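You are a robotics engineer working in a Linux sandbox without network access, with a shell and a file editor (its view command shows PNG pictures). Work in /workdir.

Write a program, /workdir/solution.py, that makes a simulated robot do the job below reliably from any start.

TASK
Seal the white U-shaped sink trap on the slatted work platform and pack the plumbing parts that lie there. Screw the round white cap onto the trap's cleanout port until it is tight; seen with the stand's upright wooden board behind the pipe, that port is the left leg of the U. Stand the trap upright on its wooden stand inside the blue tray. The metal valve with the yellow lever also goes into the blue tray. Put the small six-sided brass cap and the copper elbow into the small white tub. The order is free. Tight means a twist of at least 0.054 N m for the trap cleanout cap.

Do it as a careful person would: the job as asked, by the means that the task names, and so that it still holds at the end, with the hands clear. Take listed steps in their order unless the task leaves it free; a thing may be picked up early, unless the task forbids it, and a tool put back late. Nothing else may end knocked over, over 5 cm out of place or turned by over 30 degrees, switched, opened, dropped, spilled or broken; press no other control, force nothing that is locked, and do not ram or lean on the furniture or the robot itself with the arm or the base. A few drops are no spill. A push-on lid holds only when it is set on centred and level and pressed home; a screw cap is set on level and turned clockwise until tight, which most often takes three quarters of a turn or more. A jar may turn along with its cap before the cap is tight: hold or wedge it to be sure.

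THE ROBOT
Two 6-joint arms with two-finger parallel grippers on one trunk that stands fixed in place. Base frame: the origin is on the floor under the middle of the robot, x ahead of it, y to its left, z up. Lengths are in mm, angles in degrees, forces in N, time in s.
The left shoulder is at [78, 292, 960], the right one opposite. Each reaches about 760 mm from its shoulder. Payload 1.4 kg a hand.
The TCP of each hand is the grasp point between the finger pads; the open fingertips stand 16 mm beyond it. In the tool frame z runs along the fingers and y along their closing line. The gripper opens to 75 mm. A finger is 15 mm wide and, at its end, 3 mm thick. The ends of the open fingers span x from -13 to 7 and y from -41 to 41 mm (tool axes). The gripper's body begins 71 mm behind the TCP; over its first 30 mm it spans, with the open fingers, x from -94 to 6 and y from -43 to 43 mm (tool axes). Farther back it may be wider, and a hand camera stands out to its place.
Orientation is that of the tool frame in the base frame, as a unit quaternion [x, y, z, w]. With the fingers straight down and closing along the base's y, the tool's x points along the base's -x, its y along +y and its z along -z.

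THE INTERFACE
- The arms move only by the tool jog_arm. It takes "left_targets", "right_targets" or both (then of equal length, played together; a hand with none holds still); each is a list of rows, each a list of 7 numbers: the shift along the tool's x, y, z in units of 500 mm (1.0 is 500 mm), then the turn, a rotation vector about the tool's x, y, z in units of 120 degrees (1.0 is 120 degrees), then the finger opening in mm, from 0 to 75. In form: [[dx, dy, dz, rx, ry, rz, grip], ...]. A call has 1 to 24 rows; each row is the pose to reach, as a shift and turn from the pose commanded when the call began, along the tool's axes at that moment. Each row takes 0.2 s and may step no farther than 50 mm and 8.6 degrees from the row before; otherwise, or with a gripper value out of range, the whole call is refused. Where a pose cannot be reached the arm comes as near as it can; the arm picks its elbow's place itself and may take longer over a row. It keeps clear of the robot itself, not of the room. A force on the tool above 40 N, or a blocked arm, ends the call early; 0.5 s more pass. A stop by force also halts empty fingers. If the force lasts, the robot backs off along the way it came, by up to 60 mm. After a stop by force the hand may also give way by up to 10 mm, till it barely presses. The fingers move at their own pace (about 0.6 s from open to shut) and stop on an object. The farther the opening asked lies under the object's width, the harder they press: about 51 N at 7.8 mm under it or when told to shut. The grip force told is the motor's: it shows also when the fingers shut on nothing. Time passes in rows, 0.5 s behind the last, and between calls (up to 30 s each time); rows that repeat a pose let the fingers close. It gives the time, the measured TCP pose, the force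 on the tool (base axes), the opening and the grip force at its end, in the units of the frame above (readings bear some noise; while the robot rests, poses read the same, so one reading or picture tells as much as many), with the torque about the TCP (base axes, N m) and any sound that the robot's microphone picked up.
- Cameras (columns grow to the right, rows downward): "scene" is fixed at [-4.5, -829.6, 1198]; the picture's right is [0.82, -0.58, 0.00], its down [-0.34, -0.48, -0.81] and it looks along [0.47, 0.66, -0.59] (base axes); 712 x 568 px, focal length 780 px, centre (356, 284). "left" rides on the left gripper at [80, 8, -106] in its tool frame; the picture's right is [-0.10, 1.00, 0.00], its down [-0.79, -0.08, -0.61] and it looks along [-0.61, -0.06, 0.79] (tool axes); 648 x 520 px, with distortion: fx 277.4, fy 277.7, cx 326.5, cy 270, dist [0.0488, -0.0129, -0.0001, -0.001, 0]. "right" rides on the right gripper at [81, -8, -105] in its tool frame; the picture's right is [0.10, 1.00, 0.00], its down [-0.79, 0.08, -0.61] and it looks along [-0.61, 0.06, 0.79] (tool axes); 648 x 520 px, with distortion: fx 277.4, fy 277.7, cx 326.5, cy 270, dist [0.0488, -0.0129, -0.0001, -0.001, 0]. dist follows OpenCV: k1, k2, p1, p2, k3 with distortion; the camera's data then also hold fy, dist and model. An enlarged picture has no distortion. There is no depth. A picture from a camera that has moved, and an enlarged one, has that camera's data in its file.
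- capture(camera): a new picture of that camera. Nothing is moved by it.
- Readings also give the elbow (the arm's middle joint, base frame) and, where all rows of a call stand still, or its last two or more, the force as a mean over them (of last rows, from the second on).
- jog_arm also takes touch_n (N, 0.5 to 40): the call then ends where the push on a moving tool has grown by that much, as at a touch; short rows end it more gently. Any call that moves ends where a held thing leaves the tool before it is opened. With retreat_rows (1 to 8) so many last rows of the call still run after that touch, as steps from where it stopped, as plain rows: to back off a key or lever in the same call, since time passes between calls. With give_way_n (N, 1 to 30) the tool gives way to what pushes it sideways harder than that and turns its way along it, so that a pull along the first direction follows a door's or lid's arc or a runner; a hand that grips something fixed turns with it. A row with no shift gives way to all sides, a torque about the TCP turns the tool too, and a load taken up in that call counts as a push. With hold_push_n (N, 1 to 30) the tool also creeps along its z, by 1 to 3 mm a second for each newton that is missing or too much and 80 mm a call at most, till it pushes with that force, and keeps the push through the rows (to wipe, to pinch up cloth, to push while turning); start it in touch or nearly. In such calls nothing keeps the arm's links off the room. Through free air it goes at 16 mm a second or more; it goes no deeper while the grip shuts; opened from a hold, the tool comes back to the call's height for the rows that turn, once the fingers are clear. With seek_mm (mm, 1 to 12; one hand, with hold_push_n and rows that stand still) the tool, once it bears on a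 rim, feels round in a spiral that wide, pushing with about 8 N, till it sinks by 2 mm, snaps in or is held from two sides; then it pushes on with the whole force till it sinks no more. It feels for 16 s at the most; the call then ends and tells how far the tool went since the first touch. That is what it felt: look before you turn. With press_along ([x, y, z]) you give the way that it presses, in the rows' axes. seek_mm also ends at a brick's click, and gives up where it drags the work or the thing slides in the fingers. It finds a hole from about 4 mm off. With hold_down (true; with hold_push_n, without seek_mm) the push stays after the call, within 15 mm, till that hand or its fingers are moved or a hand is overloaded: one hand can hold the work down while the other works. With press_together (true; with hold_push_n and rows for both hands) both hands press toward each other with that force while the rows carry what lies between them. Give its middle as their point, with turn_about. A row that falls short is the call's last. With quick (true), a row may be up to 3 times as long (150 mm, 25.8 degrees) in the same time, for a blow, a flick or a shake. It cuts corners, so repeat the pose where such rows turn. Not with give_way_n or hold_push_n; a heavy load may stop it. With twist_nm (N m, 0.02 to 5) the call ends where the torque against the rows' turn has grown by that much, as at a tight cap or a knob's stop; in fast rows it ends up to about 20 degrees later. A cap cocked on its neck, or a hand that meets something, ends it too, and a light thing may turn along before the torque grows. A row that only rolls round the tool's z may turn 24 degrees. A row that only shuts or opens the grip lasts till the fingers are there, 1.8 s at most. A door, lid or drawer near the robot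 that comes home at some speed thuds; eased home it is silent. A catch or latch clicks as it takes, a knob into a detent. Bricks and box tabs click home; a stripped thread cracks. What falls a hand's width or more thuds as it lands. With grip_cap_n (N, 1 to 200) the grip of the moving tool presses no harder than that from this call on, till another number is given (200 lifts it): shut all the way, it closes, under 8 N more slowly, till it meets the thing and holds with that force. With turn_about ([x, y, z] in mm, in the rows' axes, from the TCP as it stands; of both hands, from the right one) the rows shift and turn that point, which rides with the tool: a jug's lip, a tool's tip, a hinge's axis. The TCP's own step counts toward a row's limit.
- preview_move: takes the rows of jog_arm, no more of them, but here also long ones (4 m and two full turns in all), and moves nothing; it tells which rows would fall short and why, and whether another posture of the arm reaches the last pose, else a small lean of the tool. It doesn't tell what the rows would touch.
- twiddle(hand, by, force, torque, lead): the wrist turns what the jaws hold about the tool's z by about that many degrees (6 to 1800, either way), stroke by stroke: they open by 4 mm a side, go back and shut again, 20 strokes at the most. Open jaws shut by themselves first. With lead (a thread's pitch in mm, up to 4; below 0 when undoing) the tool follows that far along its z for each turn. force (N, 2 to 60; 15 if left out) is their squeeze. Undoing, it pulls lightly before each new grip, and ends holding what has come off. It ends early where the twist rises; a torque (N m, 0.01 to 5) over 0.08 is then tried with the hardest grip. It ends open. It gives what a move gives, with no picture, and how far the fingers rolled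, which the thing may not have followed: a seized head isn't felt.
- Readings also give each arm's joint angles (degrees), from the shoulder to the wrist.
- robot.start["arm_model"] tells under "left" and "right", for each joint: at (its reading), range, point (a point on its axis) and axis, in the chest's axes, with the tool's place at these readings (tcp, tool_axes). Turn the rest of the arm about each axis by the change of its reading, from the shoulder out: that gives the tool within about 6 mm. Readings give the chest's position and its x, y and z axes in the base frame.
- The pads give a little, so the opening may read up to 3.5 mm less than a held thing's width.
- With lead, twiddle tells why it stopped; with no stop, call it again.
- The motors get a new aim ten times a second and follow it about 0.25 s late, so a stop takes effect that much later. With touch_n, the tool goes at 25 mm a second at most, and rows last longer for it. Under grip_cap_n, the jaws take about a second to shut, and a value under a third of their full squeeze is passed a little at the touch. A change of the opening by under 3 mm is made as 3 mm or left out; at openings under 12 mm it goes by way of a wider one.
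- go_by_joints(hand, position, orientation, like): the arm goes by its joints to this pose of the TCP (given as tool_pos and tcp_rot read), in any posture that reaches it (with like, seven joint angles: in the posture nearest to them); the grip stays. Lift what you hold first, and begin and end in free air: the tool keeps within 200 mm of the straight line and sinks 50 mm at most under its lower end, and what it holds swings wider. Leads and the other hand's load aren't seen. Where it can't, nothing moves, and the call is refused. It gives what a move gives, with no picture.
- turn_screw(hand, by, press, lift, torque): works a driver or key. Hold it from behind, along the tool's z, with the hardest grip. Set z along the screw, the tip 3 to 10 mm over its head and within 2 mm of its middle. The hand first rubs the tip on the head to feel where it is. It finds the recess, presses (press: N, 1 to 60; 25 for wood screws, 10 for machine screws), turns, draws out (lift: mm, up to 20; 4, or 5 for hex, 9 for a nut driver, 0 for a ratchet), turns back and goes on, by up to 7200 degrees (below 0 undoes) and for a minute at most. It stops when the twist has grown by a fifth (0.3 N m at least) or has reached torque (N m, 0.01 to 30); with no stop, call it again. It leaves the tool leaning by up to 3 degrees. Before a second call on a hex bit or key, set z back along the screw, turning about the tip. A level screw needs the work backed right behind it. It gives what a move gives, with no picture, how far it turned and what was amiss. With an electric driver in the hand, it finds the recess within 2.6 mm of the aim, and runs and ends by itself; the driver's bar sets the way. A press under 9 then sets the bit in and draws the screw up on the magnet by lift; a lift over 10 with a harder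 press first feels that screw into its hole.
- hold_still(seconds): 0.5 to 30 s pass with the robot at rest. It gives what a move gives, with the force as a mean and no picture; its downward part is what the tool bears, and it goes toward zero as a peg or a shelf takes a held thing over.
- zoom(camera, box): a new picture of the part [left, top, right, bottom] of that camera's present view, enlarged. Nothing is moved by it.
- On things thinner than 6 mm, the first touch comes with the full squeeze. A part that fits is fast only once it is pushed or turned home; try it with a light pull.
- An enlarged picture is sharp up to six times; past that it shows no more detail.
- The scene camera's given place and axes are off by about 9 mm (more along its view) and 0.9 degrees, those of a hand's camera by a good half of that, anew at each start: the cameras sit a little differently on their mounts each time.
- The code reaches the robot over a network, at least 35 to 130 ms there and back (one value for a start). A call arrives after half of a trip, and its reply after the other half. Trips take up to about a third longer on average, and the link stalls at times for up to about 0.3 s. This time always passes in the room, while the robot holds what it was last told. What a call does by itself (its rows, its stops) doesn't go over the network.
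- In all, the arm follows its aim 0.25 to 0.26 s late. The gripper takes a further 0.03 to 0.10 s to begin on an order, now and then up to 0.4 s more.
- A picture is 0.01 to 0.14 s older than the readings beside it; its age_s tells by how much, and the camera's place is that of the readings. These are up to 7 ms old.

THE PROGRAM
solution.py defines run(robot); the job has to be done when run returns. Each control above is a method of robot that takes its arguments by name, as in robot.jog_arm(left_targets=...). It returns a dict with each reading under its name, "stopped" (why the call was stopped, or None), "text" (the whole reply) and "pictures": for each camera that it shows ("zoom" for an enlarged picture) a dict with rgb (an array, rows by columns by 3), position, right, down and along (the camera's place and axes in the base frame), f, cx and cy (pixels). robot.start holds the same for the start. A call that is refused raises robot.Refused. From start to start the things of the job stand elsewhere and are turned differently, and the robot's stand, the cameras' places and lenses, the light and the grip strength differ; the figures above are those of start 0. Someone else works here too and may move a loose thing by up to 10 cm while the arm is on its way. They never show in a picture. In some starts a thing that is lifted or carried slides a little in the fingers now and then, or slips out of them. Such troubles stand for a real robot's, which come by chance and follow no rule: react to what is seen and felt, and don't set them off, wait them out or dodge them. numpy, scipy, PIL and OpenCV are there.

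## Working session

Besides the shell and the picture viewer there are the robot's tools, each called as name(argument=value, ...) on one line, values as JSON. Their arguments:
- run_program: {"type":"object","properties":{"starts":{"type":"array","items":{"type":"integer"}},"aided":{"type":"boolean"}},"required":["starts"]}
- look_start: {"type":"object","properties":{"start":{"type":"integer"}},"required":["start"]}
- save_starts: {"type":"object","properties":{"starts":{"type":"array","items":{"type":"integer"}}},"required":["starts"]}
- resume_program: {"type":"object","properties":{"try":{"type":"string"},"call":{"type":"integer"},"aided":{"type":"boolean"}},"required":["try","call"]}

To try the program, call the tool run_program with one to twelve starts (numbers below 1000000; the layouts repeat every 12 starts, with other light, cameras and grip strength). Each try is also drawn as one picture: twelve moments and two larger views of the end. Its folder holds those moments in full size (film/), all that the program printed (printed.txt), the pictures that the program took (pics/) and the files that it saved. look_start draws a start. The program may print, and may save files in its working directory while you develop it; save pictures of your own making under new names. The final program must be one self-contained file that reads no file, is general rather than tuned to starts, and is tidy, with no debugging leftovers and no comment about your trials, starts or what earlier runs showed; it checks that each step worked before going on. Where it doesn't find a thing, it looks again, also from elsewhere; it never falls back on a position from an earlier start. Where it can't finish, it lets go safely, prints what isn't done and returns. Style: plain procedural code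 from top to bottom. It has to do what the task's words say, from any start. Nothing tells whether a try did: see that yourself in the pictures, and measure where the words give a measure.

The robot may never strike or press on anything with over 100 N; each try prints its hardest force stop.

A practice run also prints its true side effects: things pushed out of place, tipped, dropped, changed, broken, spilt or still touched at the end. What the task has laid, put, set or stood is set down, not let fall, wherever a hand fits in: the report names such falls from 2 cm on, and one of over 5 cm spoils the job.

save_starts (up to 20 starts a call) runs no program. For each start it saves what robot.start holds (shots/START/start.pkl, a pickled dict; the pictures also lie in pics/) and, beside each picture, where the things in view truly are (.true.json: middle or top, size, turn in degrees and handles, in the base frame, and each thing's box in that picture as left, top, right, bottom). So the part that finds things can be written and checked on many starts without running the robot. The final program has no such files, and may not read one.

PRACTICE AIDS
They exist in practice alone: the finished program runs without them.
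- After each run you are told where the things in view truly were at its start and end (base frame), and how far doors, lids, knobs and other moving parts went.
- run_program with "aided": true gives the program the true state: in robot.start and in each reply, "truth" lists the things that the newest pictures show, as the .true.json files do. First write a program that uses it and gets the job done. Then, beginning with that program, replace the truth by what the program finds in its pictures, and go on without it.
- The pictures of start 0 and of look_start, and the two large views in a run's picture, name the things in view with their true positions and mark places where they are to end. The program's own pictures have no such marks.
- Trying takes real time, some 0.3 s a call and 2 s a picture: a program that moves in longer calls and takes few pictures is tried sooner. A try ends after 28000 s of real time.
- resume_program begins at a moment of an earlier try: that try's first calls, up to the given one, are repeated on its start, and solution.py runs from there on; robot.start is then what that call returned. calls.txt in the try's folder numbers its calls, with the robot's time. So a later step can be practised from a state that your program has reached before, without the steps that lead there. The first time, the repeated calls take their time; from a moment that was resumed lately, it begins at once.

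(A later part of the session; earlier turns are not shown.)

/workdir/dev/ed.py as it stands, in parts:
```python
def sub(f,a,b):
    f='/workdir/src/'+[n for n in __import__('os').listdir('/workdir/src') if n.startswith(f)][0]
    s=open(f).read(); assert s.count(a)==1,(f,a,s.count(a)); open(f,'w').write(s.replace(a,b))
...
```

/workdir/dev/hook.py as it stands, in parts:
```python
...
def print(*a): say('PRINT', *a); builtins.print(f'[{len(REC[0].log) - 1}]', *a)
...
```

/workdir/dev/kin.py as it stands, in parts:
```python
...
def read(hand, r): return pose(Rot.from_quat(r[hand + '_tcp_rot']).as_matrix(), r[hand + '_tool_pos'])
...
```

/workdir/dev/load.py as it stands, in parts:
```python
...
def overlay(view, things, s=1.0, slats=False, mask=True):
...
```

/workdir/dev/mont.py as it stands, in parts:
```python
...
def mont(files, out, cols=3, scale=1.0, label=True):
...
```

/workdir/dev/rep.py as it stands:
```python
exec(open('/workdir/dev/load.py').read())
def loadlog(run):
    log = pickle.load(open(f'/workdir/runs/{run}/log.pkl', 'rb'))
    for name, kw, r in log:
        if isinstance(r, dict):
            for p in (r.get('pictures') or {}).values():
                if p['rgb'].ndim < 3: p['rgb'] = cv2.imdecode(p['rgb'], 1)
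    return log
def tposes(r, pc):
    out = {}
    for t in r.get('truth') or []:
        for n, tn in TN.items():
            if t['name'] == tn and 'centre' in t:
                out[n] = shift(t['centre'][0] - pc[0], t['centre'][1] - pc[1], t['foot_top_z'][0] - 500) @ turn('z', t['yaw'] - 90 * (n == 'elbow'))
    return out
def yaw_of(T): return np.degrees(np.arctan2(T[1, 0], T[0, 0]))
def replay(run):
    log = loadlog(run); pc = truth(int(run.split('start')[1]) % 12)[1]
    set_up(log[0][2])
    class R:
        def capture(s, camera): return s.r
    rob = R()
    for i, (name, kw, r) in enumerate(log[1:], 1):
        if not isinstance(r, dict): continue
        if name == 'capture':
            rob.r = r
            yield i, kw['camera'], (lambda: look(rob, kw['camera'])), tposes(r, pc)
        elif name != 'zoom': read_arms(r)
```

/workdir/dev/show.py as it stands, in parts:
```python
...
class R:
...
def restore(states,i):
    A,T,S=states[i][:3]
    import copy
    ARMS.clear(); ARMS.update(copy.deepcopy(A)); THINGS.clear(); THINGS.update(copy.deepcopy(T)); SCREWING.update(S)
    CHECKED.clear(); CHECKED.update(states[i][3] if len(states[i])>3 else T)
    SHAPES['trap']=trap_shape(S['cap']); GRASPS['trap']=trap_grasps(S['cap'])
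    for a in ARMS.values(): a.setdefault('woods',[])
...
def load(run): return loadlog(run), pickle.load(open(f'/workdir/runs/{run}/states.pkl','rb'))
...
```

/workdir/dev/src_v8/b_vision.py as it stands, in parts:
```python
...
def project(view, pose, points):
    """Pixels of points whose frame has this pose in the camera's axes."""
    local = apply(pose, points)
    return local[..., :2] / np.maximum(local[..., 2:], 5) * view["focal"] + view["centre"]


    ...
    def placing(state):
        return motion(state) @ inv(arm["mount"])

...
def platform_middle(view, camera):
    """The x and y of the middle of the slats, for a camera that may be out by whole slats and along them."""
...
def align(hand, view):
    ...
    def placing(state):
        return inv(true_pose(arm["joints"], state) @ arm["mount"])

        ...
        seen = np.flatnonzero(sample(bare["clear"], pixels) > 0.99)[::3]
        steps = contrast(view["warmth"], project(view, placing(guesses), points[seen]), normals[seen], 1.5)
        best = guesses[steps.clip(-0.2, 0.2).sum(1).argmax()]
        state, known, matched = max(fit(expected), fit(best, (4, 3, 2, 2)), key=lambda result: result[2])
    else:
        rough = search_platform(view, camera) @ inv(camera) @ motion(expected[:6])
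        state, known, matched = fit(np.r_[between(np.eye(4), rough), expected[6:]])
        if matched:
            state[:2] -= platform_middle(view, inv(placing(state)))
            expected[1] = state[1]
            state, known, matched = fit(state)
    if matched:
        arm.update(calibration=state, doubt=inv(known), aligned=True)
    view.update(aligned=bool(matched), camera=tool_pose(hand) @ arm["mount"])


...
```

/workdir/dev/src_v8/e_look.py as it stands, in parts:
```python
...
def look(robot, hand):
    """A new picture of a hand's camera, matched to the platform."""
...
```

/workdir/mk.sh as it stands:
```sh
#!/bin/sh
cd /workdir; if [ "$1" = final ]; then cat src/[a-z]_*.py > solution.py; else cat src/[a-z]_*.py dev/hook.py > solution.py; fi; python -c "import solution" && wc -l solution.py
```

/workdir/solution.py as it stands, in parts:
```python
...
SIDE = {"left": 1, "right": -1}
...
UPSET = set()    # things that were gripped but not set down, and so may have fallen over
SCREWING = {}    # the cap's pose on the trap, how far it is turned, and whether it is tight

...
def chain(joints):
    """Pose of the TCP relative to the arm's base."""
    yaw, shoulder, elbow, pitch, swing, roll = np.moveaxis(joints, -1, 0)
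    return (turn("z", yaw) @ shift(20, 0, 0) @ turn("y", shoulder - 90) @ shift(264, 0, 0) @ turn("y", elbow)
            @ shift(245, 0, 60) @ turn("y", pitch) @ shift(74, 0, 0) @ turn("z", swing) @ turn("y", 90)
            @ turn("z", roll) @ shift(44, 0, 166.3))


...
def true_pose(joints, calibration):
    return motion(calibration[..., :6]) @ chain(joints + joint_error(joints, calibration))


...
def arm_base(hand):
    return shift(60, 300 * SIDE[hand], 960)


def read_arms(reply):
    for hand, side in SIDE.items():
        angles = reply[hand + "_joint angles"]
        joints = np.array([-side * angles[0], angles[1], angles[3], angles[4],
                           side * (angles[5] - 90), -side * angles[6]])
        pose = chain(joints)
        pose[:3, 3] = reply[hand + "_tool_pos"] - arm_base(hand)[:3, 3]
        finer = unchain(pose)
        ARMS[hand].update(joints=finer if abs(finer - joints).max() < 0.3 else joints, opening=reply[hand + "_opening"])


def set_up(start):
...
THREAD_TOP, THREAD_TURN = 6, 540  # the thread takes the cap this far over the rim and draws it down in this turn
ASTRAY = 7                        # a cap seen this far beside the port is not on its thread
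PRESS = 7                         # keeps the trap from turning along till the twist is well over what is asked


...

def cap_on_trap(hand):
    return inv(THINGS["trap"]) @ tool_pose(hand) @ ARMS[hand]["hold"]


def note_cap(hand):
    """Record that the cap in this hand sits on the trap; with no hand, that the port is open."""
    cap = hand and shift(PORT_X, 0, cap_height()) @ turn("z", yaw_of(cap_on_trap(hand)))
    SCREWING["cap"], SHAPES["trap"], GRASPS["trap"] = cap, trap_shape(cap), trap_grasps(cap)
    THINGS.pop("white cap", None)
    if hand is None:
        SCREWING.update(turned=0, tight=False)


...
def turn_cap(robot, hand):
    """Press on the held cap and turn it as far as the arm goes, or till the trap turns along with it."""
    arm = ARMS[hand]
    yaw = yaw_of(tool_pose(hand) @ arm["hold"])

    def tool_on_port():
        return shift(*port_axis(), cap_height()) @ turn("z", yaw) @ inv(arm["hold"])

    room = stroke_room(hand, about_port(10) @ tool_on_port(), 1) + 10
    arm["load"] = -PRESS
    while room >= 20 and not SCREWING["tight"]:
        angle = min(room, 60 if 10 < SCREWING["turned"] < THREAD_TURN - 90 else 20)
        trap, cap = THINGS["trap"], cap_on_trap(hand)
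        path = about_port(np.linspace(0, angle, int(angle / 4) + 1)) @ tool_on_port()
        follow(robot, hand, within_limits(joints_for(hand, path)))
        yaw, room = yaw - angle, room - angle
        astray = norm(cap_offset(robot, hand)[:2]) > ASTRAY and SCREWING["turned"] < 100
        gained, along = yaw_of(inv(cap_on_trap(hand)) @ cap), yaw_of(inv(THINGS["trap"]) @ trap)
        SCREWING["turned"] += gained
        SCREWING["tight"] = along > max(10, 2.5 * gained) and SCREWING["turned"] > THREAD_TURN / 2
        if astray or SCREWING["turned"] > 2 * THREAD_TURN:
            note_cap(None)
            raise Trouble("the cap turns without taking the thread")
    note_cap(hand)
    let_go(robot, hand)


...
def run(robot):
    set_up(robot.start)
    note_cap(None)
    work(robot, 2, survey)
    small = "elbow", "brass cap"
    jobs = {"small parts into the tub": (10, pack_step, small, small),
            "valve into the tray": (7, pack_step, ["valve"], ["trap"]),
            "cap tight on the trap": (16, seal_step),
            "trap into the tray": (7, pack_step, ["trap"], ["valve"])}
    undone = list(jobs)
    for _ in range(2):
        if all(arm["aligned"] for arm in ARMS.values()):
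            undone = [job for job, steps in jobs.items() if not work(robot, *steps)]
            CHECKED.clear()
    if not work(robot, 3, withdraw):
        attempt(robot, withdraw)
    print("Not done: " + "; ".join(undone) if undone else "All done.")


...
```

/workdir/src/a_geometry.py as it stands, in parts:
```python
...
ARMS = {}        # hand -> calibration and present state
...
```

```bash
cd /workdir; cat dev/show.py; cat dev/hook.py; ls runs/050_start127 runs/050_start127/pics | head -30; head -40 runs/050_start127/printed.txt
```

```text
# show.py run calls...  -> m.png with overlays of the things as noted after each picture
exec(open('/workdir/dev/rep.py').read())
class R:
    def capture(s,camera): return s.r
def restore(states,i):
    A,T,S=states[i][:3]
    import copy
    ARMS.clear(); ARMS.update(copy.deepcopy(A)); THINGS.clear(); THINGS.update(copy.deepcopy(T)); SCREWING.update(S)
    CHECKED.clear(); CHECKED.update(states[i][3] if len(states[i])>3 else T)
    SHAPES['trap']=trap_shape(S['cap']); GRASPS['trap']=trap_grasps(S['cap'])
    for a in ARMS.values(): a.setdefault('woods',[])
def again(log,states,i,sought=None):
    restore(states,i); rob=R(); rob.r=log[i][2]; hand=log[i][1]['camera']
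    return (hand,)+observe(rob,hand,sought)
def load(run): return loadlog(run), pickle.load(open(f'/workdir/runs/{run}/states.pkl','rb'))
if __name__=='__main__':
    log,states=load(sys.argv[1]); ims=[]
    for i in map(int,sys.argv[2:]):
        hand,seen,view=again(log,states,i); arm=ARMS[hand]
        th=[(n,THINGS[n]) for n in THINGS if n!=arm['held']]+([(arm['held'],tool_pose(hand)@arm['hold'])] if arm['held'] else [])
        im=overlay(view,th,1.0,mask=False); cv2.putText(im,f'{i} {hand} '+' '.join(n[:4] for n in seen),(3,14),0,0.5,(255,255,0),1); ims.append(im)
    mont(ims,'/workdir/m.png',3 if len(ims)!=4 else 2,1.0 if len(ims)<=4 else 0.85)


# ---- dev hook
import pickle, time, traceback, builtins, copy
np.set_printoptions(precision=1, suppress=True, linewidth=200)
TN = {'tray': 'parts tray', 'tub': 'small white tub', 'trap': 'sink trap', 'valve': 'ball valve', 'elbow': 'copper elbow', 'white cap': 'trap cleanout cap', 'brass cap': 'brass test cap'}
LIMIT = 1000; NOTES = []; REC = [None]
def say(*a): NOTES.append(f"[{len(REC[0].log) - 1} {REC[0].t:.0f}s] " + ' '.join(map(str, a)))
def print(*a): say('PRINT', *a); builtins.print(f'[{len(REC[0].log) - 1}]', *a)
class Rec:
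    def __init__(s, robot):
        s.r = robot; s.start = robot.start; s.Refused = robot.Refused; s.log = [('start', {}, robot.start)]; s.truth = robot.start.get('truth'); s.t = 0; s.states = {}
    def __getattr__(s, name):
        def call(**kw):
            if s.t > LIMIT: raise TimeoutError('dev limit')
            if name == 'capture': s.states[len(s.log)] = copy.deepcopy((ARMS, THINGS, SCREWING, CHECKED))
            try: r = getattr(s.r, name)(**kw)
            except s.r.Refused as e:
                s.log.append((name, kw, str(e))); say('REFUSED', e); raise
            q = dict(r); s.t = r.get('time_s') or s.t
            if r.get('pictures'): q['pictures'] = {k: dict(p, rgb=cv2.imencode('.png', p['rgb'])[1]) for k, p in r['pictures'].items()}
            s.log.append((name, kw, q)); s.truth = r.get('truth') or s.truth
            ex = {k: v for k, v in r.items() if not (k.startswith(('left_', 'right_', 'chest')) or k in ('text', 'pictures', 'truth', 'time_s')) and v and 'allow' not in k}
            if ex: say('EXTRA', ex)
            return r
        return call
def short(T): return f"({T[0,3]:.0f},{T[1,3]:.0f},{T[2,3]:.0f};{yaw_of(T):.0f})"
QS = {}
def wrap(fn, before=None, after=None):
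    f = globals()[fn]
    def g(*a, **k):
        if before: before(*a, **k)
        r = f(*a, **k)
        if after: after(r, *a, **k)
        return r
    globals()[fn] = g
def _obs(r, robot, hand, sought=None):
    say('look', hand[0], short(tool_pose(hand)), '' if r[1]['aligned'] else 'NOT-ALIGNED', sought or '', '|', *[f"{n[:5]}{'' if n in r[0] else '?'}={q:.2f}{short(p) if n == sought or m > 12 else ''}" for n, (p, q, m) in QS.items() if q > 0.3]); QS.clear()
wrap('locate', after=lambda r, view, name, *a: QS.update({name: (*r, norm((r[0] - THINGS[name])[:2, 3]) if name in THINGS and r[0] is not None else 99)}))
wrap('observe', lambda *a: QS.clear(), _obs)
wrap('take', lambda robot, s: say('TAKE', s['name'], s['hand'], 'w', s['width'], 'tilt', round(np.degrees(np.arccos(min(1, -s['grasp'][2, 2])))), 'cost', round(s.get('cost', 0)), '->', s.get('goal', {}).get('anchor')),
     lambda r, robot, s: say('held', ARMS[s['hand']]['opening'], (inv(s['grasp']) @ inv(ARMS[s['hand']]['hold']))[:3, 3]))
wrap('bring_over', after=lambda r, robot, s: say('place', short(r), short(inv(THINGS.get(s['goal']['anchor'], np.eye(4))) @ r)))
wrap('let_go', lambda robot, h: say('LET GO', ARMS[h]['held'], short(tool_pose(h) @ ARMS[h]['hold']) if ARMS[h]['held'] else '', ARMS[h]['opening']))
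wrap('cap_offset', after=lambda r, robot, h: say('   offset', r, 'turned', round(SCREWING['turned']), 'trap', short(THINGS['trap']), 'hold', ARMS[h]['hold'][:3, 3]))
wrap('glimpse', after=lambda r, view, n: say('glimpse', n, r is not None and short(r)))
_fs = follow_slide
def follow_slide(hand, view):
    h = ARMS[hand]['hold']; _fs(hand, view)
    if h is not ARMS[hand]['hold']: say('SLID', ARMS[hand]['held'], (ARMS[hand]['hold'] - h)[:3, 3], between(h, ARMS[hand]['hold'])[3:])
_run = run
def run(robot):
    rec = REC[0] = Rec(robot); NOTES.clear(); t0 = time.time()
    try: _run(rec)
    except TimeoutError: print('DEV LIMIT')
    except Exception: print(traceback.format_exc())
    builtins.print('turned', round(SCREWING['turned']), 'tight', SCREWING['tight'], 'real', round(time.time() - t0), 'cpu', round(time.process_time()))
    pickle.dump(rec.log, open('log.pkl', 'wb')); pickle.dump(rec.states, open('states.pkl', 'wb')); open('notes.txt', 'w').write('\n'.join(NOTES) + '\n')
runs/050_start127:
calls.txt
film
film.png
log.pkl
notes.txt
pics
printed.txt
solution.py
states.pkl

runs/050_start127/pics:
000_left.json
000_left.png
000_right.json
000_right.png
000_scene.json
000_scene.png
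004_right.json
004_right.png
007_right.json
007_right.png
010_right.json
010_right.png
016_left.json
016_left.png
019_left.json
019_left.png
021_left.json
021_left.png
[103] Trouble: the valve is not where it was
[136] Trouble: the white cap is not where it was
[271] All done.
turned 540 tight True real 965 cpu 113
```

```bash
cd /workdir; cat > dev/pm.py <<'EOF'
exec(open('/workdir/dev/show.py').read().split("if __name__")[0])
import glob
run=sys.argv[1]
log,states=load(run)
tr=log[0][2].get('truth'); 
for t in tr or []: print(t.get('name'), t.get('middle') or t.get('top'), t.get('turn'))
idx=[i for i in sorted(states) if not states[i][0][log[i][1]['camera']]['aligned']]
ims=[]
for i in idx:
    restore(states,i); rob=R(); rob.r=log[i][2]; hand=log[i][1]['camera']
    view=look(rob,hand); print(i,hand,ARMS[hand]['calibration'][:6], view['aligned'])
    im=overlay(view,[],1.0,mask=False)
    pts=np.array([[x,y,0] for x in (-165,165) for y in np.arange(-500,501,10)]+[[x,y,0] for x in np.arange(-165,166,10) for y in (-500,500)],float)
    for p in project(view,inv(view['camera']),pts): 
        if abs(p).max()<5000: cv2.circle(im,tuple(int(v) for v in p),1,(255,0,0),-1)
    ims.append(im)
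mont(ims,'/workdir/m.png',2,1.0)
EOF
python dev/pm.py 050_start127
```

```text
sink trap None None
parts tray [644.0, -340.0, 503.0] None
brass test cap None None
small white tub None None
copper elbow None None
ball valve None None
parts tray None None
trap cleanout cap None None
ball valve lever None None
work platform None None
4 right [-500.44 -180.    458.05   -0.31   -0.18   -1.46] True
13 left [-494.81  372.    460.03    0.56   -0.12   -1.38] True
```

View /workdir/m.png

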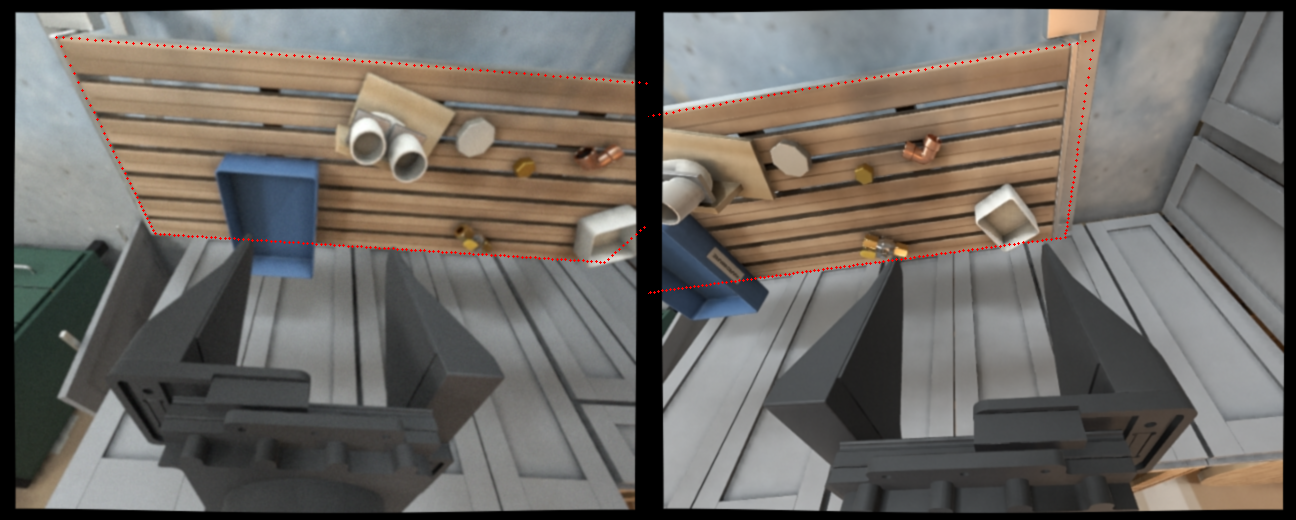

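```bash
cd /workdir; cat > dev/ycal.py <<'EOF'
import glob,pickle,numpy as np,sys
sys.path.insert(0,'/workdir')
from solution import *
seen={}
for f in sorted(glob.glob('/workdir/runs/*/states.pkl')):
    run=f.split('/')[-2]
    if int(run[:3])<17: continue
    try: st=pickle.load(open(f,'rb'))
    except Exception as e: continue
    ks=sorted(st)
    if len(ks)<30: continue
    def cam(c,h):
        j=np.array([0,40,90,40,0,0.]); j[0]=-25*SIDE[h]
        return true_pose(j,c)[1,3]-(arm_base(h)@chain(j))[1,3]
    first={};last={}
    for k in ks:
        for h,a in st[k][0].items():
            if a['aligned'] and len(a['calibration'])==24:
                first.setdefault(h,a['calibration'][1]); last[h]=a['calibration'][1]
    if len(first)==2: seen[run.split('_')[1]]=(first['left']-first['right'],last['left']-last['right'],last['left']-first['left'],last['right']-first['right'])
a=np.array(list(seen.values())); print(len(a))
np.set_printoptions(precision=0,suppress=True,linewidth=200)
for k in range(4): print(np.sort(a[:,k]))
EOF
python dev/ycal.py; ls runs | tail -30 | tr '\n' ' '
```

```text
044_start95 045_start92 046_start112 046_start113 046_start114 046_start115 046_start116 046_start117 046_start118 046_start119 046_start120 046_start121 046_start122 046_start123 047_start124 047_start125 047_start126 047_start127 047_start128 047_start129 047_start130 047_start131 047_start132 047_start133 047_start134 047_start135 048_start124 049_start124 050_start124 050_start127 Traceback (most recent call last):
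  File "/workdir/dev/ycal.py", line 21, in <module>
    a=np.array(list(seen.values())); print(len(a))
                                     ~~~~~^^^^^^^^
  File "/workdir/solution.py", line 1689, in print
    def print(*a): say('PRINT', *a); builtins.print(f'[{len(REC[0].log) - 1}]', *a)
                   ~~~^^^^^^^^^^^^^
  File "/workdir/solution.py", line 1688, in say
    def say(*a): NOTES.append(f"[{len(REC[0].log) - 1} {REC[0].t:.0f}s] " + ' '.join(map(str, a)))
                                      ^^^^^^^^^^
AttributeError: 'NoneType' object has no attribute 'log'
```

```bash
cd /workdir; sed -i 's/^from solution import \*/from solution import *\nfrom builtins import print/' dev/ycal.py; python dev/ycal.py
```

```text
74
[552. 564. 568. 568. 568. 568. 572. 576. 576. 576. 576. 576. 576. 576. 580. 580. 580. 580. 580. 580. 580. 580. 580. 580. 580. 580. 580. 580. 580. 580. 580. 580. 580. 580. 580. 584. 584. 584. 584.
 584. 584. 584. 584. 584. 588. 588. 588. 588. 588. 592. 592. 592. 592. 592. 592. 592. 592. 592. 592. 592. 592. 596. 596. 596. 596. 596. 596. 596. 600. 600. 600. 600. 600. 602.]
[559. 590. 592. 594. 595. 595. 596. 596. 597. 597. 597. 597. 597. 598. 598. 598. 599. 599. 599. 599. 599. 599. 599. 599. 599. 599. 600. 600. 600. 600. 600. 600. 600. 600. 601. 601. 601. 601. 601.
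 601. 601. 602. 602. 602. 602. 602. 602. 602. 602. 602. 602. 602. 602. 603. 603. 603. 603. 603. 603. 603. 603. 604. 604. 604. 605. 605. 605. 605. 606. 606. 607. 607. 607. 610.]
[-8. -7. -6. -4. -4. -3. -3. -2. -2.  0.  0.  2.  3.  4.  4.  4.  4.  4.  6.  6.  7.  7.  8.  8.  8.  8.  9.  9. 10. 10. 10. 11. 11. 11. 12. 13. 13. 13. 13. 13. 13. 13. 14. 14. 14. 15. 15. 15. 16.
 16. 16. 16. 17. 17. 18. 18. 18. 18. 20. 20. 20. 21. 22. 22. 23. 23. 24. 24. 24. 24. 24. 26. 28. 30.]
[-13. -13. -13. -12. -11. -11. -11. -10.  -9.  -9.  -9.  -9.  -8.  -8.  -8.  -8.  -7.  -7.  -7.  -7.  -6.  -6.  -6.  -6.  -6.  -6.  -6.  -6.  -6.  -6.  -5.  -5.  -5.  -5.  -5.  -5.  -4.  -4.  -4.
  -4.  -4.  -4.  -3.  -3.  -3.  -3.  -3.  -3.  -3.  -3.  -2.  -2.  -2.  -2.  -2.  -1.  -1.  -1.  -0.  -0.  -0.  -0.   0.   0.   1.   1.   1.   2.   2.   2.   2.   3.   3.   5.]
```

```bash
cd /workdir; cat dev/ed.py; python - <<'EOF'
exec(open('/workdir/dev/ed.py').read())
sub('b','''            state[:2] -= platform_middle(view, inv(placing(state)))
''','''            state[:2] -= platform_middle(view, inv(placing(state)))
            for other in [other for other in SIDE if ARMS[other]["aligned"]]:  # keeps both arms in one frame
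                state[1] = ARMS[other]["calibration"][1] + (arm_base(hand) - arm_base(other))[1, 3]
''')
EOF
./mk.sh; python dev/pm.py 050_start127 | tail -2; cat src/d_plan.py
```

```text
def sub(f,a,b):
    f='/workdir/src/'+[n for n in __import__('os').listdir('/workdir/src') if n.startswith(f)][0]
    s=open(f).read(); assert s.count(a)==1,(f,a,s.count(a)); open(f,'w').write(s.replace(a,b))
def func(f,name,text):
    import re
    f='/workdir/src/'+[n for n in __import__('os').listdir('/workdir/src') if n.startswith(f)][0]
    s=open(f).read(); m=re.search(r'^def '+name+r'\(.*?(?=\n\n\n|\Z)',s,re.S|re.M); assert m,name
    open(f,'w').write(s[:m.start()]+text.strip('\n')+('\n' if m.end()==len(s) else '')+s[m.end():])
1740 solution.py
4 right [-500.44 -180.    458.05   -0.31   -0.18   -1.46] True
13 left [-494.38  416.98  460.08    0.55   -0.11   -1.4 ] True


# ---------------------------------------------------------------- planning

HOMES = {"elbow": "tub", "brass cap": "tub", "valve": "tray", "trap": "tray"}
MAP_HALF = np.array([360, 660])   # of the obstacle map, which has a cell for each mm
PINCH, STRETCH = 8, 13            # how far beyond the TCP things are taken: as a rule, and at the edge of reach
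OPEN_TO_TAKE, OPEN_TO_LEAVE = 18, 8
FALLS = np.array([0, 8, 16, 30])  # things are let go above the floor only where the hand has no room
FALL_COSTS = (0, 12, 35, 300)
RELAY_COST = 60                   # of setting a thing down on the way and taking it anew
TILTS = (0, 10, 20, 27, 34, 40, 45, 50)


def pinches(point, yaws, tilts, width, cost=0, beyond=PINCH, skews=0):
    """Tool poses on a thing before and after the fingers shut; fingers that come askew turn the thing square."""
    return [(*(pointing(point, [yaw + skew, yaw], tilt) @ shift(0, 0, -beyond)), width, cost + 0.3 * abs(tilt))
            for yaw, tilt, skew in zip(*grid(yaws, tilts, skews))]


def grasp_table(*groups):
    return dict(zip(("poses", "squared", "widths", "costs"), map(np.array, zip(*sum(groups, [])))))


def trap_grasps(cap=None):
    """The trap is taken by its port, or by the cap once that is on."""
    if cap is None:
        return grasp_table(pinches((PORT_X, 0, 115), (-30, 0, 30, 150, 180, 210), TILTS[:6], 42),
                           pinches((PORT_X, 0, 118), (-50, 50, 135, 225), (30, 40, 50), 42, 150))
    return grasp_table(pinches((PORT_X, 0, cap[2, 3] + 8), yaw_of(cap) + FLATS, TILTS[:6], 50))


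def valve_grasps():
    """The valve is taken by its body or an end; failing that, lengthwise by its stem and lever."""
    groups = [pinches((0, 0, 17), (0, 180), (-15,) + TILTS, 35),
              pinches((17, 0, 50), (90, 270), (10, 25, 40, 50, 55, 60), 50, 250),
              pinches((17, 0, 50), (90, 270), (50, 55, 60), 50, 330, STRETCH)]
    for end in (-33, 0, 17), (33, 0, 17):
        groups += [pinches(end, (0, 180), TILTS, 27, 15),
                   pinches(end, (0, 180), TILTS, 27, 150, skews=(-18, 18)),
                   pinches(end, (0, 180), (45, 50), 27, 200, STRETCH, skews=(-18, 0, 18))]
    return grasp_table(*groups)


FLATS = 22.5 + 45 * np.arange(8)
GRASPS = {
    "trap": trap_grasps(),
    "valve": valve_grasps(),
    "white cap": grasp_table(pinches((0, 0, 12), FLATS, TILTS[:5], 50)),
    "brass cap": grasp_table(pinches((0, 0, 15), range(0, 360, 60), (-15,) + TILTS, 26)),
    "elbow": grasp_table(pinches((-17, 11.2, 14), (0, 180), TILTS, 25), pinches((11.2, -17, 14), (90, 270), TILTS, 25)),
}


def tipped_postures():
    """The shapes and grasps of things that have fallen over."""
    by_end = grasp_table(pinches((-33, 0, 17), (0, 180), TILTS, 29, 15),
                         pinches((-33, 0, 17), (0, 180), TILTS, 29, 150, skews=(-18, 18)),
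                         pinches((35, 0, 19), (0, 180), TILTS, 27, 200))
    by_ends_or_sides = grasp_table(pinches((0, 0, 15), (90, 270), (-15,) + TILTS, 21),
                                   pinches((0, 0, 14), (0, 180), (-15,) + TILTS, 28, 15))
    return {"valve": [(valve_shape(roll), by_end) for roll in (-105, 105)],
            "brass cap": [(brass_shape(lying=True), by_ends_or_sides)]}


POSTURES = {name: [(SHAPES[name], GRASPS[name])] + tipped for name, tipped in tipped_postures().items()}


def spots(xs, ys, zs, yaws):
    x, y, z, yaw = grid(xs, ys, zs, yaws)
    return shift(x, y, z) @ turn("z", yaw)


def some(mask, count):
    """Up to count indices, spread evenly over those where the mask holds."""
    return np.random.default_rng(0).permutation(np.flatnonzero(mask))[:count]


def obstacle_map(things, without=None):
    """Heights of the obstacles and, for each height, every cell's distance from what is at least that high."""
    heights = np.zeros(2 * MAP_HALF, np.uint8)
    for name in things.keys() - {without}:
        layer = np.zeros_like(heights)
        for corners, colour in sorted(SHAPES[name]["parts"], key=lambda part: part[0][:, 2].max()):
            corners = apply(things[name], corners)
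            hull = cv2.convexHull((corners[:, :2] + MAP_HALF)[:, ::-1].round().astype(np.int32))
            if colour != "hollow" or "room" in SHAPES[name]:
                cv2.fillConvexPoly(layer, hull, FLOOR if colour == "hollow" else 3 * int(corners[:, 2].max() / 3 + 2))
        heights = np.maximum(heights, layer)
    levels = np.unique(heights)
    distances = [cv2.distanceTransform(np.uint8(heights < level), cv2.DIST_L2, 5).clip(0, 99).astype(np.uint8)
                 for level in [*levels, 255]]
    return levels, np.array(distances)


def clearance(obstacles, poses, points):
    """For each pose, the least level distance between the points and an obstacle."""
    levels, distances = obstacles
    layer_at = np.searchsorted(levels, np.arange(256)).astype(np.int32)
    gaps = np.zeros(len(poses))
    for first in range(0, len(poses), 200):
        part = poses[first:first + 200].astype(np.float32)
        x, y, z = (part[:, k] @ np.c_[points, np.ones(len(points))].T.astype(np.float32) for k in range(3))
        i, j = ((value + half + 0.5).clip(0, 2 * half - 1).astype(np.int32) for value, half in zip((x, y), MAP_HALF))
        gaps[first:first + 200] = distances[layer_at[z.clip(0, 255).astype(np.int32)], i, j].min(1)
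    return gaps


def footprint(name):
    """Points on and within a thing's outline from above, just over the floor that it stands on."""
    above, ground = np.array([1.0, 1, 5000]), np.stack(grid(*[np.arange(-120, 121, 15)] * 2, [0]), -1)
    edge = outline(SHAPES[name], above)[0] * [1, 1, 0]
    edge = edge[np.unique(edge // 5, axis=0, return_index=True)[1]]
    return np.vstack([edge, ground[hidden(SHAPES[name], above, ground)]]) + [0, 0, FLOOR + 2]


def crowding(gap):
    return np.where(gap >= 2, 250 / np.clip(gap, 2, 25) - 10, np.inf)


def strain(hand, poses):
    """Cost of poses near the arm's limits; a stretched arm gains little reach and is less exact."""
    joints = joints_for(hand, poses)
    left = np.fmin(slack(joints), (joints[..., 2] - JOINT_LOW[2]) / 3)
    return np.where(left > 0, 100 / (np.clip(left, 0, 19) + 1) - 5 + 45 * ramp(joints[..., 2], 40, 17), np.inf)


def grasp_costs(hand, obstacles, places, grasps, wider, onward=shift(0, 0, 70)):
    """Cost of each grasp (columns) on a thing in each place (rows), where the arm must also reach onward from it."""
    tools = places[:, None] @ grasps["poses"]
    costs = strain(hand, tools)
    able = np.isfinite(costs)
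    costs[able] += 0.5 * strain(hand, onward @ tools[able])
    for width in np.unique(grasps["widths"]):
        able = np.isfinite(costs) & (grasps["widths"] == width)
        costs[able] += crowding(clearance(obstacles, tools[able], hand_points(min(width + wider, 75))))
    return costs


def port_axis():
    return (THINGS["trap"] @ shift(PORT_X, 0, 0))[:2, 3]


def about_port(degrees):
    """A clockwise turn about the axis of the trap's port."""
    axis = shift(*port_axis(), 0)
    return axis @ turn("z", -np.asarray(degrees, float)) @ inv(axis)


def platform_places(name):
    """Free places on the middle of the platform, each on a slat. Places are given in the frame of their anchor."""
    places = spots(SLATS[1:-1], np.arange(-280, 281, 28), [0], np.arange(0, SHAPES[name]["repeat"], 22.5))
    reach = abs(apply(places, footprint(name))[..., 0]).max(1)
    costs = 3 * crowding(clearance(obstacle_map(THINGS, name), places, footprint(name)) / 2)
    keep = some(np.isfinite(costs) & (reach < PLATFORM_HALF[0]), 900)
    return dict(anchor=None, places=places[keep], costs=costs[keep])


def screwing_cost(places):
    """How awkward it is to screw the cap on with the trap in each of these places."""
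    ports = places @ shift(PORT_X, 0, PORT_Z + 20)
    costs = []
    for hand in SIDE:
        outward = ports[:, :2, 3] - ARMS[hand]["calibration"][:2]
        yaws = np.degrees(np.arctan2(outward[:, 1], outward[:, 0]))
        costs.append(sum(strain(hand, pointing(ports[:, :3, 3].T, yaws + roll)) for roll in (-70, 0, 70)))
    obstacles = obstacle_map(THINGS, "trap")
    swept = [places @ shift(PORT_X, 0, 0) @ turn("z", angle) @ shift(-PORT_X, 0, 0) for angle in (0, -20, -40)]
    gap = np.min([clearance(obstacles, poses, footprint("trap")) for poses in swept], axis=0)
    return 2 * np.min(costs, axis=0) + crowding(np.maximum(gap, 2))


def working_places():
    """Places for the trap where the cap is easily screwed on, the nearer the better."""
    goal = platform_places("trap")
    distance = norm(goal["places"][:, :2, 3] - THINGS["trap"][:2, 3], axis=1)
    return dict(goal, costs=goal["costs"] + screwing_cost(goal["places"]) + 0.1 * distance)


def port_places():
    places = spots([PORT_X], [0], [PORT_Z + 12], np.arange(0, 45, 7.5))
    return dict(anchor="trap", places=places, costs=np.zeros(len(places)))


def is_packed(name):
    if name not in THINGS or HOMES.get(name) not in THINGS:
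        return False
    x, y, z = (inv(THINGS[HOMES[name]]) @ THINGS[name])[:3, 3]
    return (np.abs([x, y]) < SHAPES[HOMES[name]]["room"]).all() and z < 40


def home_places(name, partner=None):
    """Places for a thing in its container that leave room for a partner that is still to come."""
    home, room = THINGS[HOMES[name]], SHAPES[HOMES[name]]["room"]
    xs, ys = (np.linspace(-half, half, 2 * int(half ** 0.5 * 2) + 1) for half in room)
    places = spots(xs, ys, [FLOOR] if name == "trap" else FLOOR + FALLS, np.arange(0, SHAPES[name]["repeat"], 15))
    places = places[(abs(apply(places, footprint(name))[..., :2]).max(1) < np.subtract(room, 2)).all(1)]
    places = places[some(np.ones(len(places)), 12000)]
    costs = crowding(clearance(obstacle_map(THINGS, name), home @ places, footprint(name)))
    costs += np.interp(places[:, 2, 3] - FLOOR, FALLS, FALL_COSTS)
    if partner:
        costs += partner_costs(name, home @ shift(0, 0, FLOOR - places[:, 2, 3]) @ places, partner)
    keep = np.argsort(costs)[:min(2500, np.isfinite(costs).sum())]
    return dict(anchor=HOMES[name], places=places[keep], costs=costs[keep])


def twins(name):
    """For each two grasps, whether they are one and the same on a thing that looks alike from several sides."""
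    poses, spins = GRASPS[name]["poses"], turn("z", np.arange(0, 360, SHAPES[name]["repeat"]))
    return np.isclose(spins[:, None, None] @ poses[:, None], poses).all((-2, -1)).any(0)


def partner_costs(name, places, partner):
    """For each place of a thing, the least cost of then adding its partner."""
    goal, grasps = home_places(partner), GRASPS[partner]
    obstacles = obstacle_map(THINGS, partner)
    taking = [grasp_costs(hand, obstacles, THINGS[partner][None], grasps, OPEN_TO_TAKE) for hand in SIDE]
    taking = np.where(twins(partner), taking, np.inf).min(-1).clip(None, RELAY_COST + 30) + grasps["costs"]
    totals = np.min([leaving_costs(hand, partner, goal, obstacles) + costs for hand, costs in zip(SIDE, taking)], 0)
    alone, frames, best = obstacle_map({name: np.eye(4)}), inv(places), np.full(len(places), np.inf)
    for row in some(totals.min(1) < totals.min(initial=np.inf) + 120, 400):
        grasp, place = totals[row].argmin(), THINGS[goal["anchor"]] @ goal["places"][row]
        fingers = apply(grasps["poses"][grasp], hand_points(grasps["widths"][grasp] + OPEN_TO_LEAVE))
        points = apply(place, np.vstack([footprint(partner), fingers]))
        open_ = (best > totals[row, grasp]) & (clearance(alone, frames, points[::12]) >= 2)
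        gaps = clearance(alone, frames[open_], points[points[:, 2] < 65])
        best[open_] = np.minimum(best[open_], totals[row, grasp] + crowding(gaps))
    return best


def leaving_costs(hand, name, goal, obstacles, grasps=None):
    """Cost of leaving a thing in each place of a goal (rows) with each grasp (columns)."""
    places = THINGS.get(goal["anchor"], np.eye(4)) @ goal["places"]
    onward = about_port(60) if goal["anchor"] == "trap" else shift(0, 0, 70)
    return goal["costs"][:, None] + grasp_costs(hand, obstacles, places, grasps or GRASPS[name], OPEN_TO_LEAVE, onward)


def plan_step(name, goal):
    """The cheapest next step that takes a thing to a goal, or to a place from where it gets there."""
    obstacles, grasps, alike = obstacle_map(THINGS, name), GRASPS[name], twins(name)

    def onward_costs(places, leaving):
        return np.array([grasp_costs(hand, obstacles, places, grasps, OPEN_TO_TAKE) + grasps["costs"] + costs
                         for hand, costs in zip(SIDE, leaving)])

    def best_step(goal):
        leaving = np.array([np.where(alike, leaving_costs(hand, name, goal, obstacles).min(0, initial=np.inf), np.inf)
                            for hand in SIDE])
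        totals = onward_costs(THINGS[name][None], leaving.min(-1))[:, 0]
        hand, grasp = np.unravel_index(totals.argmin(), totals.shape)
        return dict(cost=totals.min(), name=name, hand=list(SIDE)[hand], goal=goal, choice=grasp,
                    grasp=grasps["poses"][grasp], width=grasps["widths"][grasp],
                    held_as=grasps["squared"][leaving[hand, grasp].argmin()]), leaving.min(-1)

    step, leaving = best_step(goal)
    if step["cost"] > np.min(leaving) + RELAY_COST:
        relay = platform_places(name)
        relay["costs"] += onward_costs(relay["places"], leaving).min((0, 2)) + RELAY_COST
        step = min(step, best_step(relay)[0], key=lambda step: step["cost"])
    return step
```

```bash
cd /workdir; sed -n '170,176p' runs/047_start127/calls.txt | cut -c1-400; ls runs/047_start127 runs/047_start127/pics | head -20; cat runs/047_start127/pics/004_right.json | head -c 900
```

```text
170 405.4 s capture
171 408.0 s jog_arm
172 408.1 s capture
173 410.7 s jog_arm
174 410.8 s capture
175 414.9 s jog_arm
176 415.0 s capture
runs/047_start127:
calls.txt
film
film.png
pics
printed.txt
solution.py

runs/047_start127/pics:
000_left.json
000_left.png
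000_right.json
000_right.png
000_scene.json
000_scene.png
004_right.json
004_right.png
007_right.json
007_right.png
010_right.json
{"position": [316.8, -256.2, 952.3], "right": [-0.0967, 0.9953, -0.0056], "down": [0.6992, 0.0719, 0.7113], "along": [0.7084, 0.0648, -0.7028], "f": 277.4, "cx": 326.5, "cy": 270.0, "fy": 277.7, "dist": [0.0488, -0.0129, -0.0001, -0.001, 0], "model": "radial", "age_s": 0.021}
```

```bash
cd /workdir; cat > dev/twist.py <<'EOF'
# wrist torque about z after each turning stroke of the cap, from the hook's log
import sys,pickle,re,numpy as np
for run in sys.argv[1:]:
    try: log=pickle.load(open(run+'/log.pkl','rb')); notes=open(run+'/notes.txt').read().splitlines()
    except Exception: continue
    out=[]; hand=None
    for l in notes:
        m=re.match(r'\[(\d+) .*look ([lr]) ',l)
        if m: hand={'l':'left','r':'right'}[m[2]]
        m=re.match(r'\[(\d+) .*offset.*turned (-?\d+)',l)
        if m and int(m[2])>0:
            r=log[int(m[1])-1][2]
            out.append((int(m[2]),r[hand+'_wrist_torque'][2]))
    print(run.split('/')[-1],' '.join(f'{a}:{t:+.2f}' for a,t in out))
EOF
python dev/twist.py runs/044_* runs/050_*
```

```text
044_start84 19:+0.07 74:+0.05 134:+0.10 194:+0.06 253:+0.12 308:+0.06 367:+0.08 428:+0.08 486:+0.10 504:+0.09 524:+0.25 542:+0.28
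044_start85 20:+0.07 80:+0.00 125:+0.07 185:+0.01 245:+0.05 304:+0.02 359:+0.07 419:+0.06 479:+0.06 500:+0.06 519:+0.14 539:+0.19
044_start86 20:+0.07 80:+0.08 140:+0.08 199:+0.10 260:+0.08 305:+0.02 365:+0.08 425:+0.07 485:+0.05 505:+0.03 524:+0.18 540:+0.28
044_start87 20:+0.11 80:+0.06 140:+0.07 199:+0.07 260:-0.02 320:+0.09 340:+0.05 400:+0.09 460:+0.06 481:+0.03 501:+0.07 520:+0.14 539:+0.28
044_start88 19:+0.03 79:+0.11 103:+0.02 162:+0.04 222:+0.03 282:+0.02 338:+0.06 397:+0.06 457:+0.07 476:+0.03 496:+0.05 516:+0.09 535:+0.28 542:+0.30
044_start89 20:+0.04 76:+0.00 136:+0.08 196:+0.08 256:+0.08 311:+0.04 370:+0.05 430:+0.04 490:+0.05 510:+0.19 531:+0.24 539:+0.25
044_start90 20:+0.08 80:+0.10 139:+0.08 199:+0.09 259:+0.09 280:+0.04 340:+0.06 400:+0.04 461:+0.01 480:+0.05 500:+0.10 519:+0.13 539:+0.30
044_start91 20:+0.04 75:+0.07 135:+0.05 195:+0.04 256:+0.05 310:+0.08 369:+0.06 430:+0.09 491:+0.04 510:+0.10 530:+0.31 541:+0.31
044_start92 20:+0.10 79:+0.03 140:+0.03 192:+0.05 252:+0.04 312:+0.06 372:+0.06 432:+0.08 492:+0.03 512:+0.13 531:+0.22 540:+0.25
044_start93 19:+0.05 78:+0.08 113:+0.11 173:+0.05 233:+0.07 293:+0.08 344:+0.08 403:+0.07 464:+0.04 483:+0.05 503:+0.08 523:+0.21 541:+0.20
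044_start94 20:+0.10 80:+0.05 129:+0.10 188:+0.09 248:+0.02 308:+0.06 358:+0.12 417:+0.12 477:+0.07 498:+0.06 518:+0.12 536:+0.20
044_start95 21:+0.01 80:+0.07 99:+0.05 158:+0.08 218:+0.04 278:+0.06 323:+0.05 382:+0.07 442:+0.03 501:+0.03 521:+0.10 539:+0.20
050_start124 20:+0.04 79:+0.09 104:+0.04 164:+0.05 223:+0.04 283:+0.05 339:+0.08 398:+0.02 458:+0.07 478:+0.01 498:+0.07 518:+0.08 536:+0.21
050_start127 20:+0.05 80:+0.09 140:+0.04 201:+0.03 260:+0.02 315:+0.06 374:+0.06 435:+0.06 495:+0.04 515:+0.06 533:+0.26 540:+0.31
```

```bash
cd /workdir; python dev/twist.py runs/03[4-9]_* runs/04[0-3]_* runs/028_* runs/018_* 2>/dev/null | python -c "
import sys,numpy as np
for l in sys.stdin:
    p=l.split()
    if len(p)<5: continue
    t=np.array([float(x.split(':')[1]) for x in p[1:]])
    print(p[0],p[-1],'net %.2f'%(t[-1]-np.median(t)),'max-net %.2f'%(t.max()-np.median(t)),'earlymax %.2f'%(t[:-3].max()-np.median(t)))
"
```

```text
034_start72 539:+0.30 net 0.21 max-net 0.23 earlymax 0.03
034_start73 537:+0.24 net 0.18 max-net 0.18 earlymax 0.03
034_start74 540:+0.27 net 0.19 max-net 0.19 earlymax 0.04
034_start75 541:+0.22 net 0.16 max-net 0.21 earlymax 0.01
034_start76 536:+0.21 net 0.14 max-net 0.14 earlymax 0.02
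034_start77 536:+0.20 net 0.14 max-net 0.14 earlymax 0.02
034_start78 542:+0.22 net 0.15 max-net 0.22 earlymax 0.02
034_start79 541:+0.21 net 0.16 max-net 0.19 earlymax 0.03
034_start80 538:+0.28 net 0.21 max-net 0.21 earlymax 0.02
034_start81 542:+0.28 net 0.21 max-net 0.21 earlymax 0.03
034_start82 536:+0.25 net 0.18 max-net 0.18 earlymax 0.03
034_start83 540:+0.27 net 0.22 max-net 0.22 earlymax 0.05
036_start101 540:+0.22 net 0.15 max-net 0.15 earlymax 0.02
036_start109 543:+0.17 net 0.11 max-net 0.11 earlymax 0.02
028_start60 539:+0.22 net 0.13 max-net 0.15 earlymax 0.02
028_start61 481:+0.25 net 0.18 max-net 0.18 earlymax 0.02
028_start62 535:+0.18 net 0.11 max-net 0.15 earlymax 0.01
028_start63 541:+0.30 net 0.24 max-net 0.24 earlymax 0.04
028_start64 536:+0.16 net 0.09 max-net 0.09 earlymax 0.02
028_start65 538:+0.26 net 0.19 max-net 0.19 earlymax 0.04
028_start66 536:+0.25 net 0.15 max-net 0.15 earlymax 0.04
028_start67 541:+0.29 net 0.23 max-net 0.23 earlymax 0.01
028_start68 542:+0.32 net 0.24 max-net 0.24 earlymax 0.03
028_start69 536:+0.22 net 0.13 max-net 0.13 earlymax 0.03
028_start70 540:+0.25 net 0.17 max-net 0.17 earlymax 0.03
028_start71 540:+0.30 net 0.22 max-net 0.22 earlymax 0.02
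018_start36 542:+0.33 net 0.25 max-net 0.25 earlymax 0.02
018_start37 536:+0.25 net 0.20 max-net 0.20 earlymax 0.03
018_start38 540:+0.26 net 0.21 max-net 0.21 earlymax 0.03
018_start39 540:+0.17 net 0.11 max-net 0.20 earlymax 0.04
018_start40 543:+0.19 net 0.12 max-net 0.19 earlymax 0.01
018_start41 540:+0.26 net 0.19 max-net 0.19 earlymax 0.04
018_start42 543:+0.22 net 0.15 max-net 0.15 earlymax 0.00
018_start43 539:+0.25 net 0.16 max-net 0.16 earlymax 0.01
018_start44 540:+0.26 net 0.17 max-net 0.17 earlymax 0.05
018_start45 540:+0.23 net 0.15 max-net 0.15 earlymax 0.03
018_start46 541:+0.34 net 0.25 max-net 0.25 earlymax 0.01
018_start47 540:+0.20 net 0.14 max-net 0.16 earlymax 0.03
```

```bash
cd /workdir; python - <<'EOF'
exec(open('/workdir/dev/ed.py').read())
sub('a','''SCREWING = {}    # the cap's pose on the trap, how far it is turned, and whether it is tight''',
'''SCREWING = {}    # the cap's pose on the trap, how far and how hard it is turned, and whether it is tight''')
sub('c','''        ARMS[hand].update(joints=finer if abs(finer - joints).max() < 0.3 else joints, opening=reply[hand + "_opening"])
''','''        ARMS[hand].update(joints=finer if abs(finer - joints).max() < 0.3 else joints,
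                          opening=reply[hand + "_opening"], twist=reply[hand + "_wrist_torque"][2])
''')
sub('f','''PRESS = 7                         # keeps the trap from turning along till the twist is well over what is asked
''','''TIGHT = 0.054                     # the twist that is asked for, in N m
PRESS = 7                         # N; keeps the trap from turning along till the twist is well over that
''')
sub('f','''def cap_on_trap(hand):''','''def cap_twist():
    """The highest twist on the cap so far, less the joints' friction that shows in every stroke."""
    return max(SCREWING["twists"]) - np.median(SCREWING["twists"])


def cap_on_trap(hand):''')
sub('f','''SCREWING.update(turned=0, tight=False)''','''SCREWING.update(turned=0, twists=[], tight=False)''')
sub('f','''        SCREWING["tight"] = along > max(10, 2.5 * gained) and SCREWING["turned"] > THREAD_TURN / 2
''','''        SCREWING["twists"].append(arm["twist"])
        stuck = along > max(10, 2.5 * gained) and SCREWING["turned"] > THREAD_TURN / 2
        SCREWING["tight"] = stuck and cap_twist() > TIGHT
''')
sub('f','''    print("Not done: " + "; ".join(undone) if undone else "All done.")''',
'''    print("Not done: " + "; ".join(undone) if undone else f"All done, with {cap_twist():.2f} N m on the cap.")''')
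EOF
./mk.sh final; awk 'length>120' solution.py; grep -c "truth\|hook" solution.py; python -m pyflakes solution.py 2>/dev/null; cp solution.py dev/solution_v10.py; cp -r src dev/src_v10
```

```text
1691 solution.py
0
```

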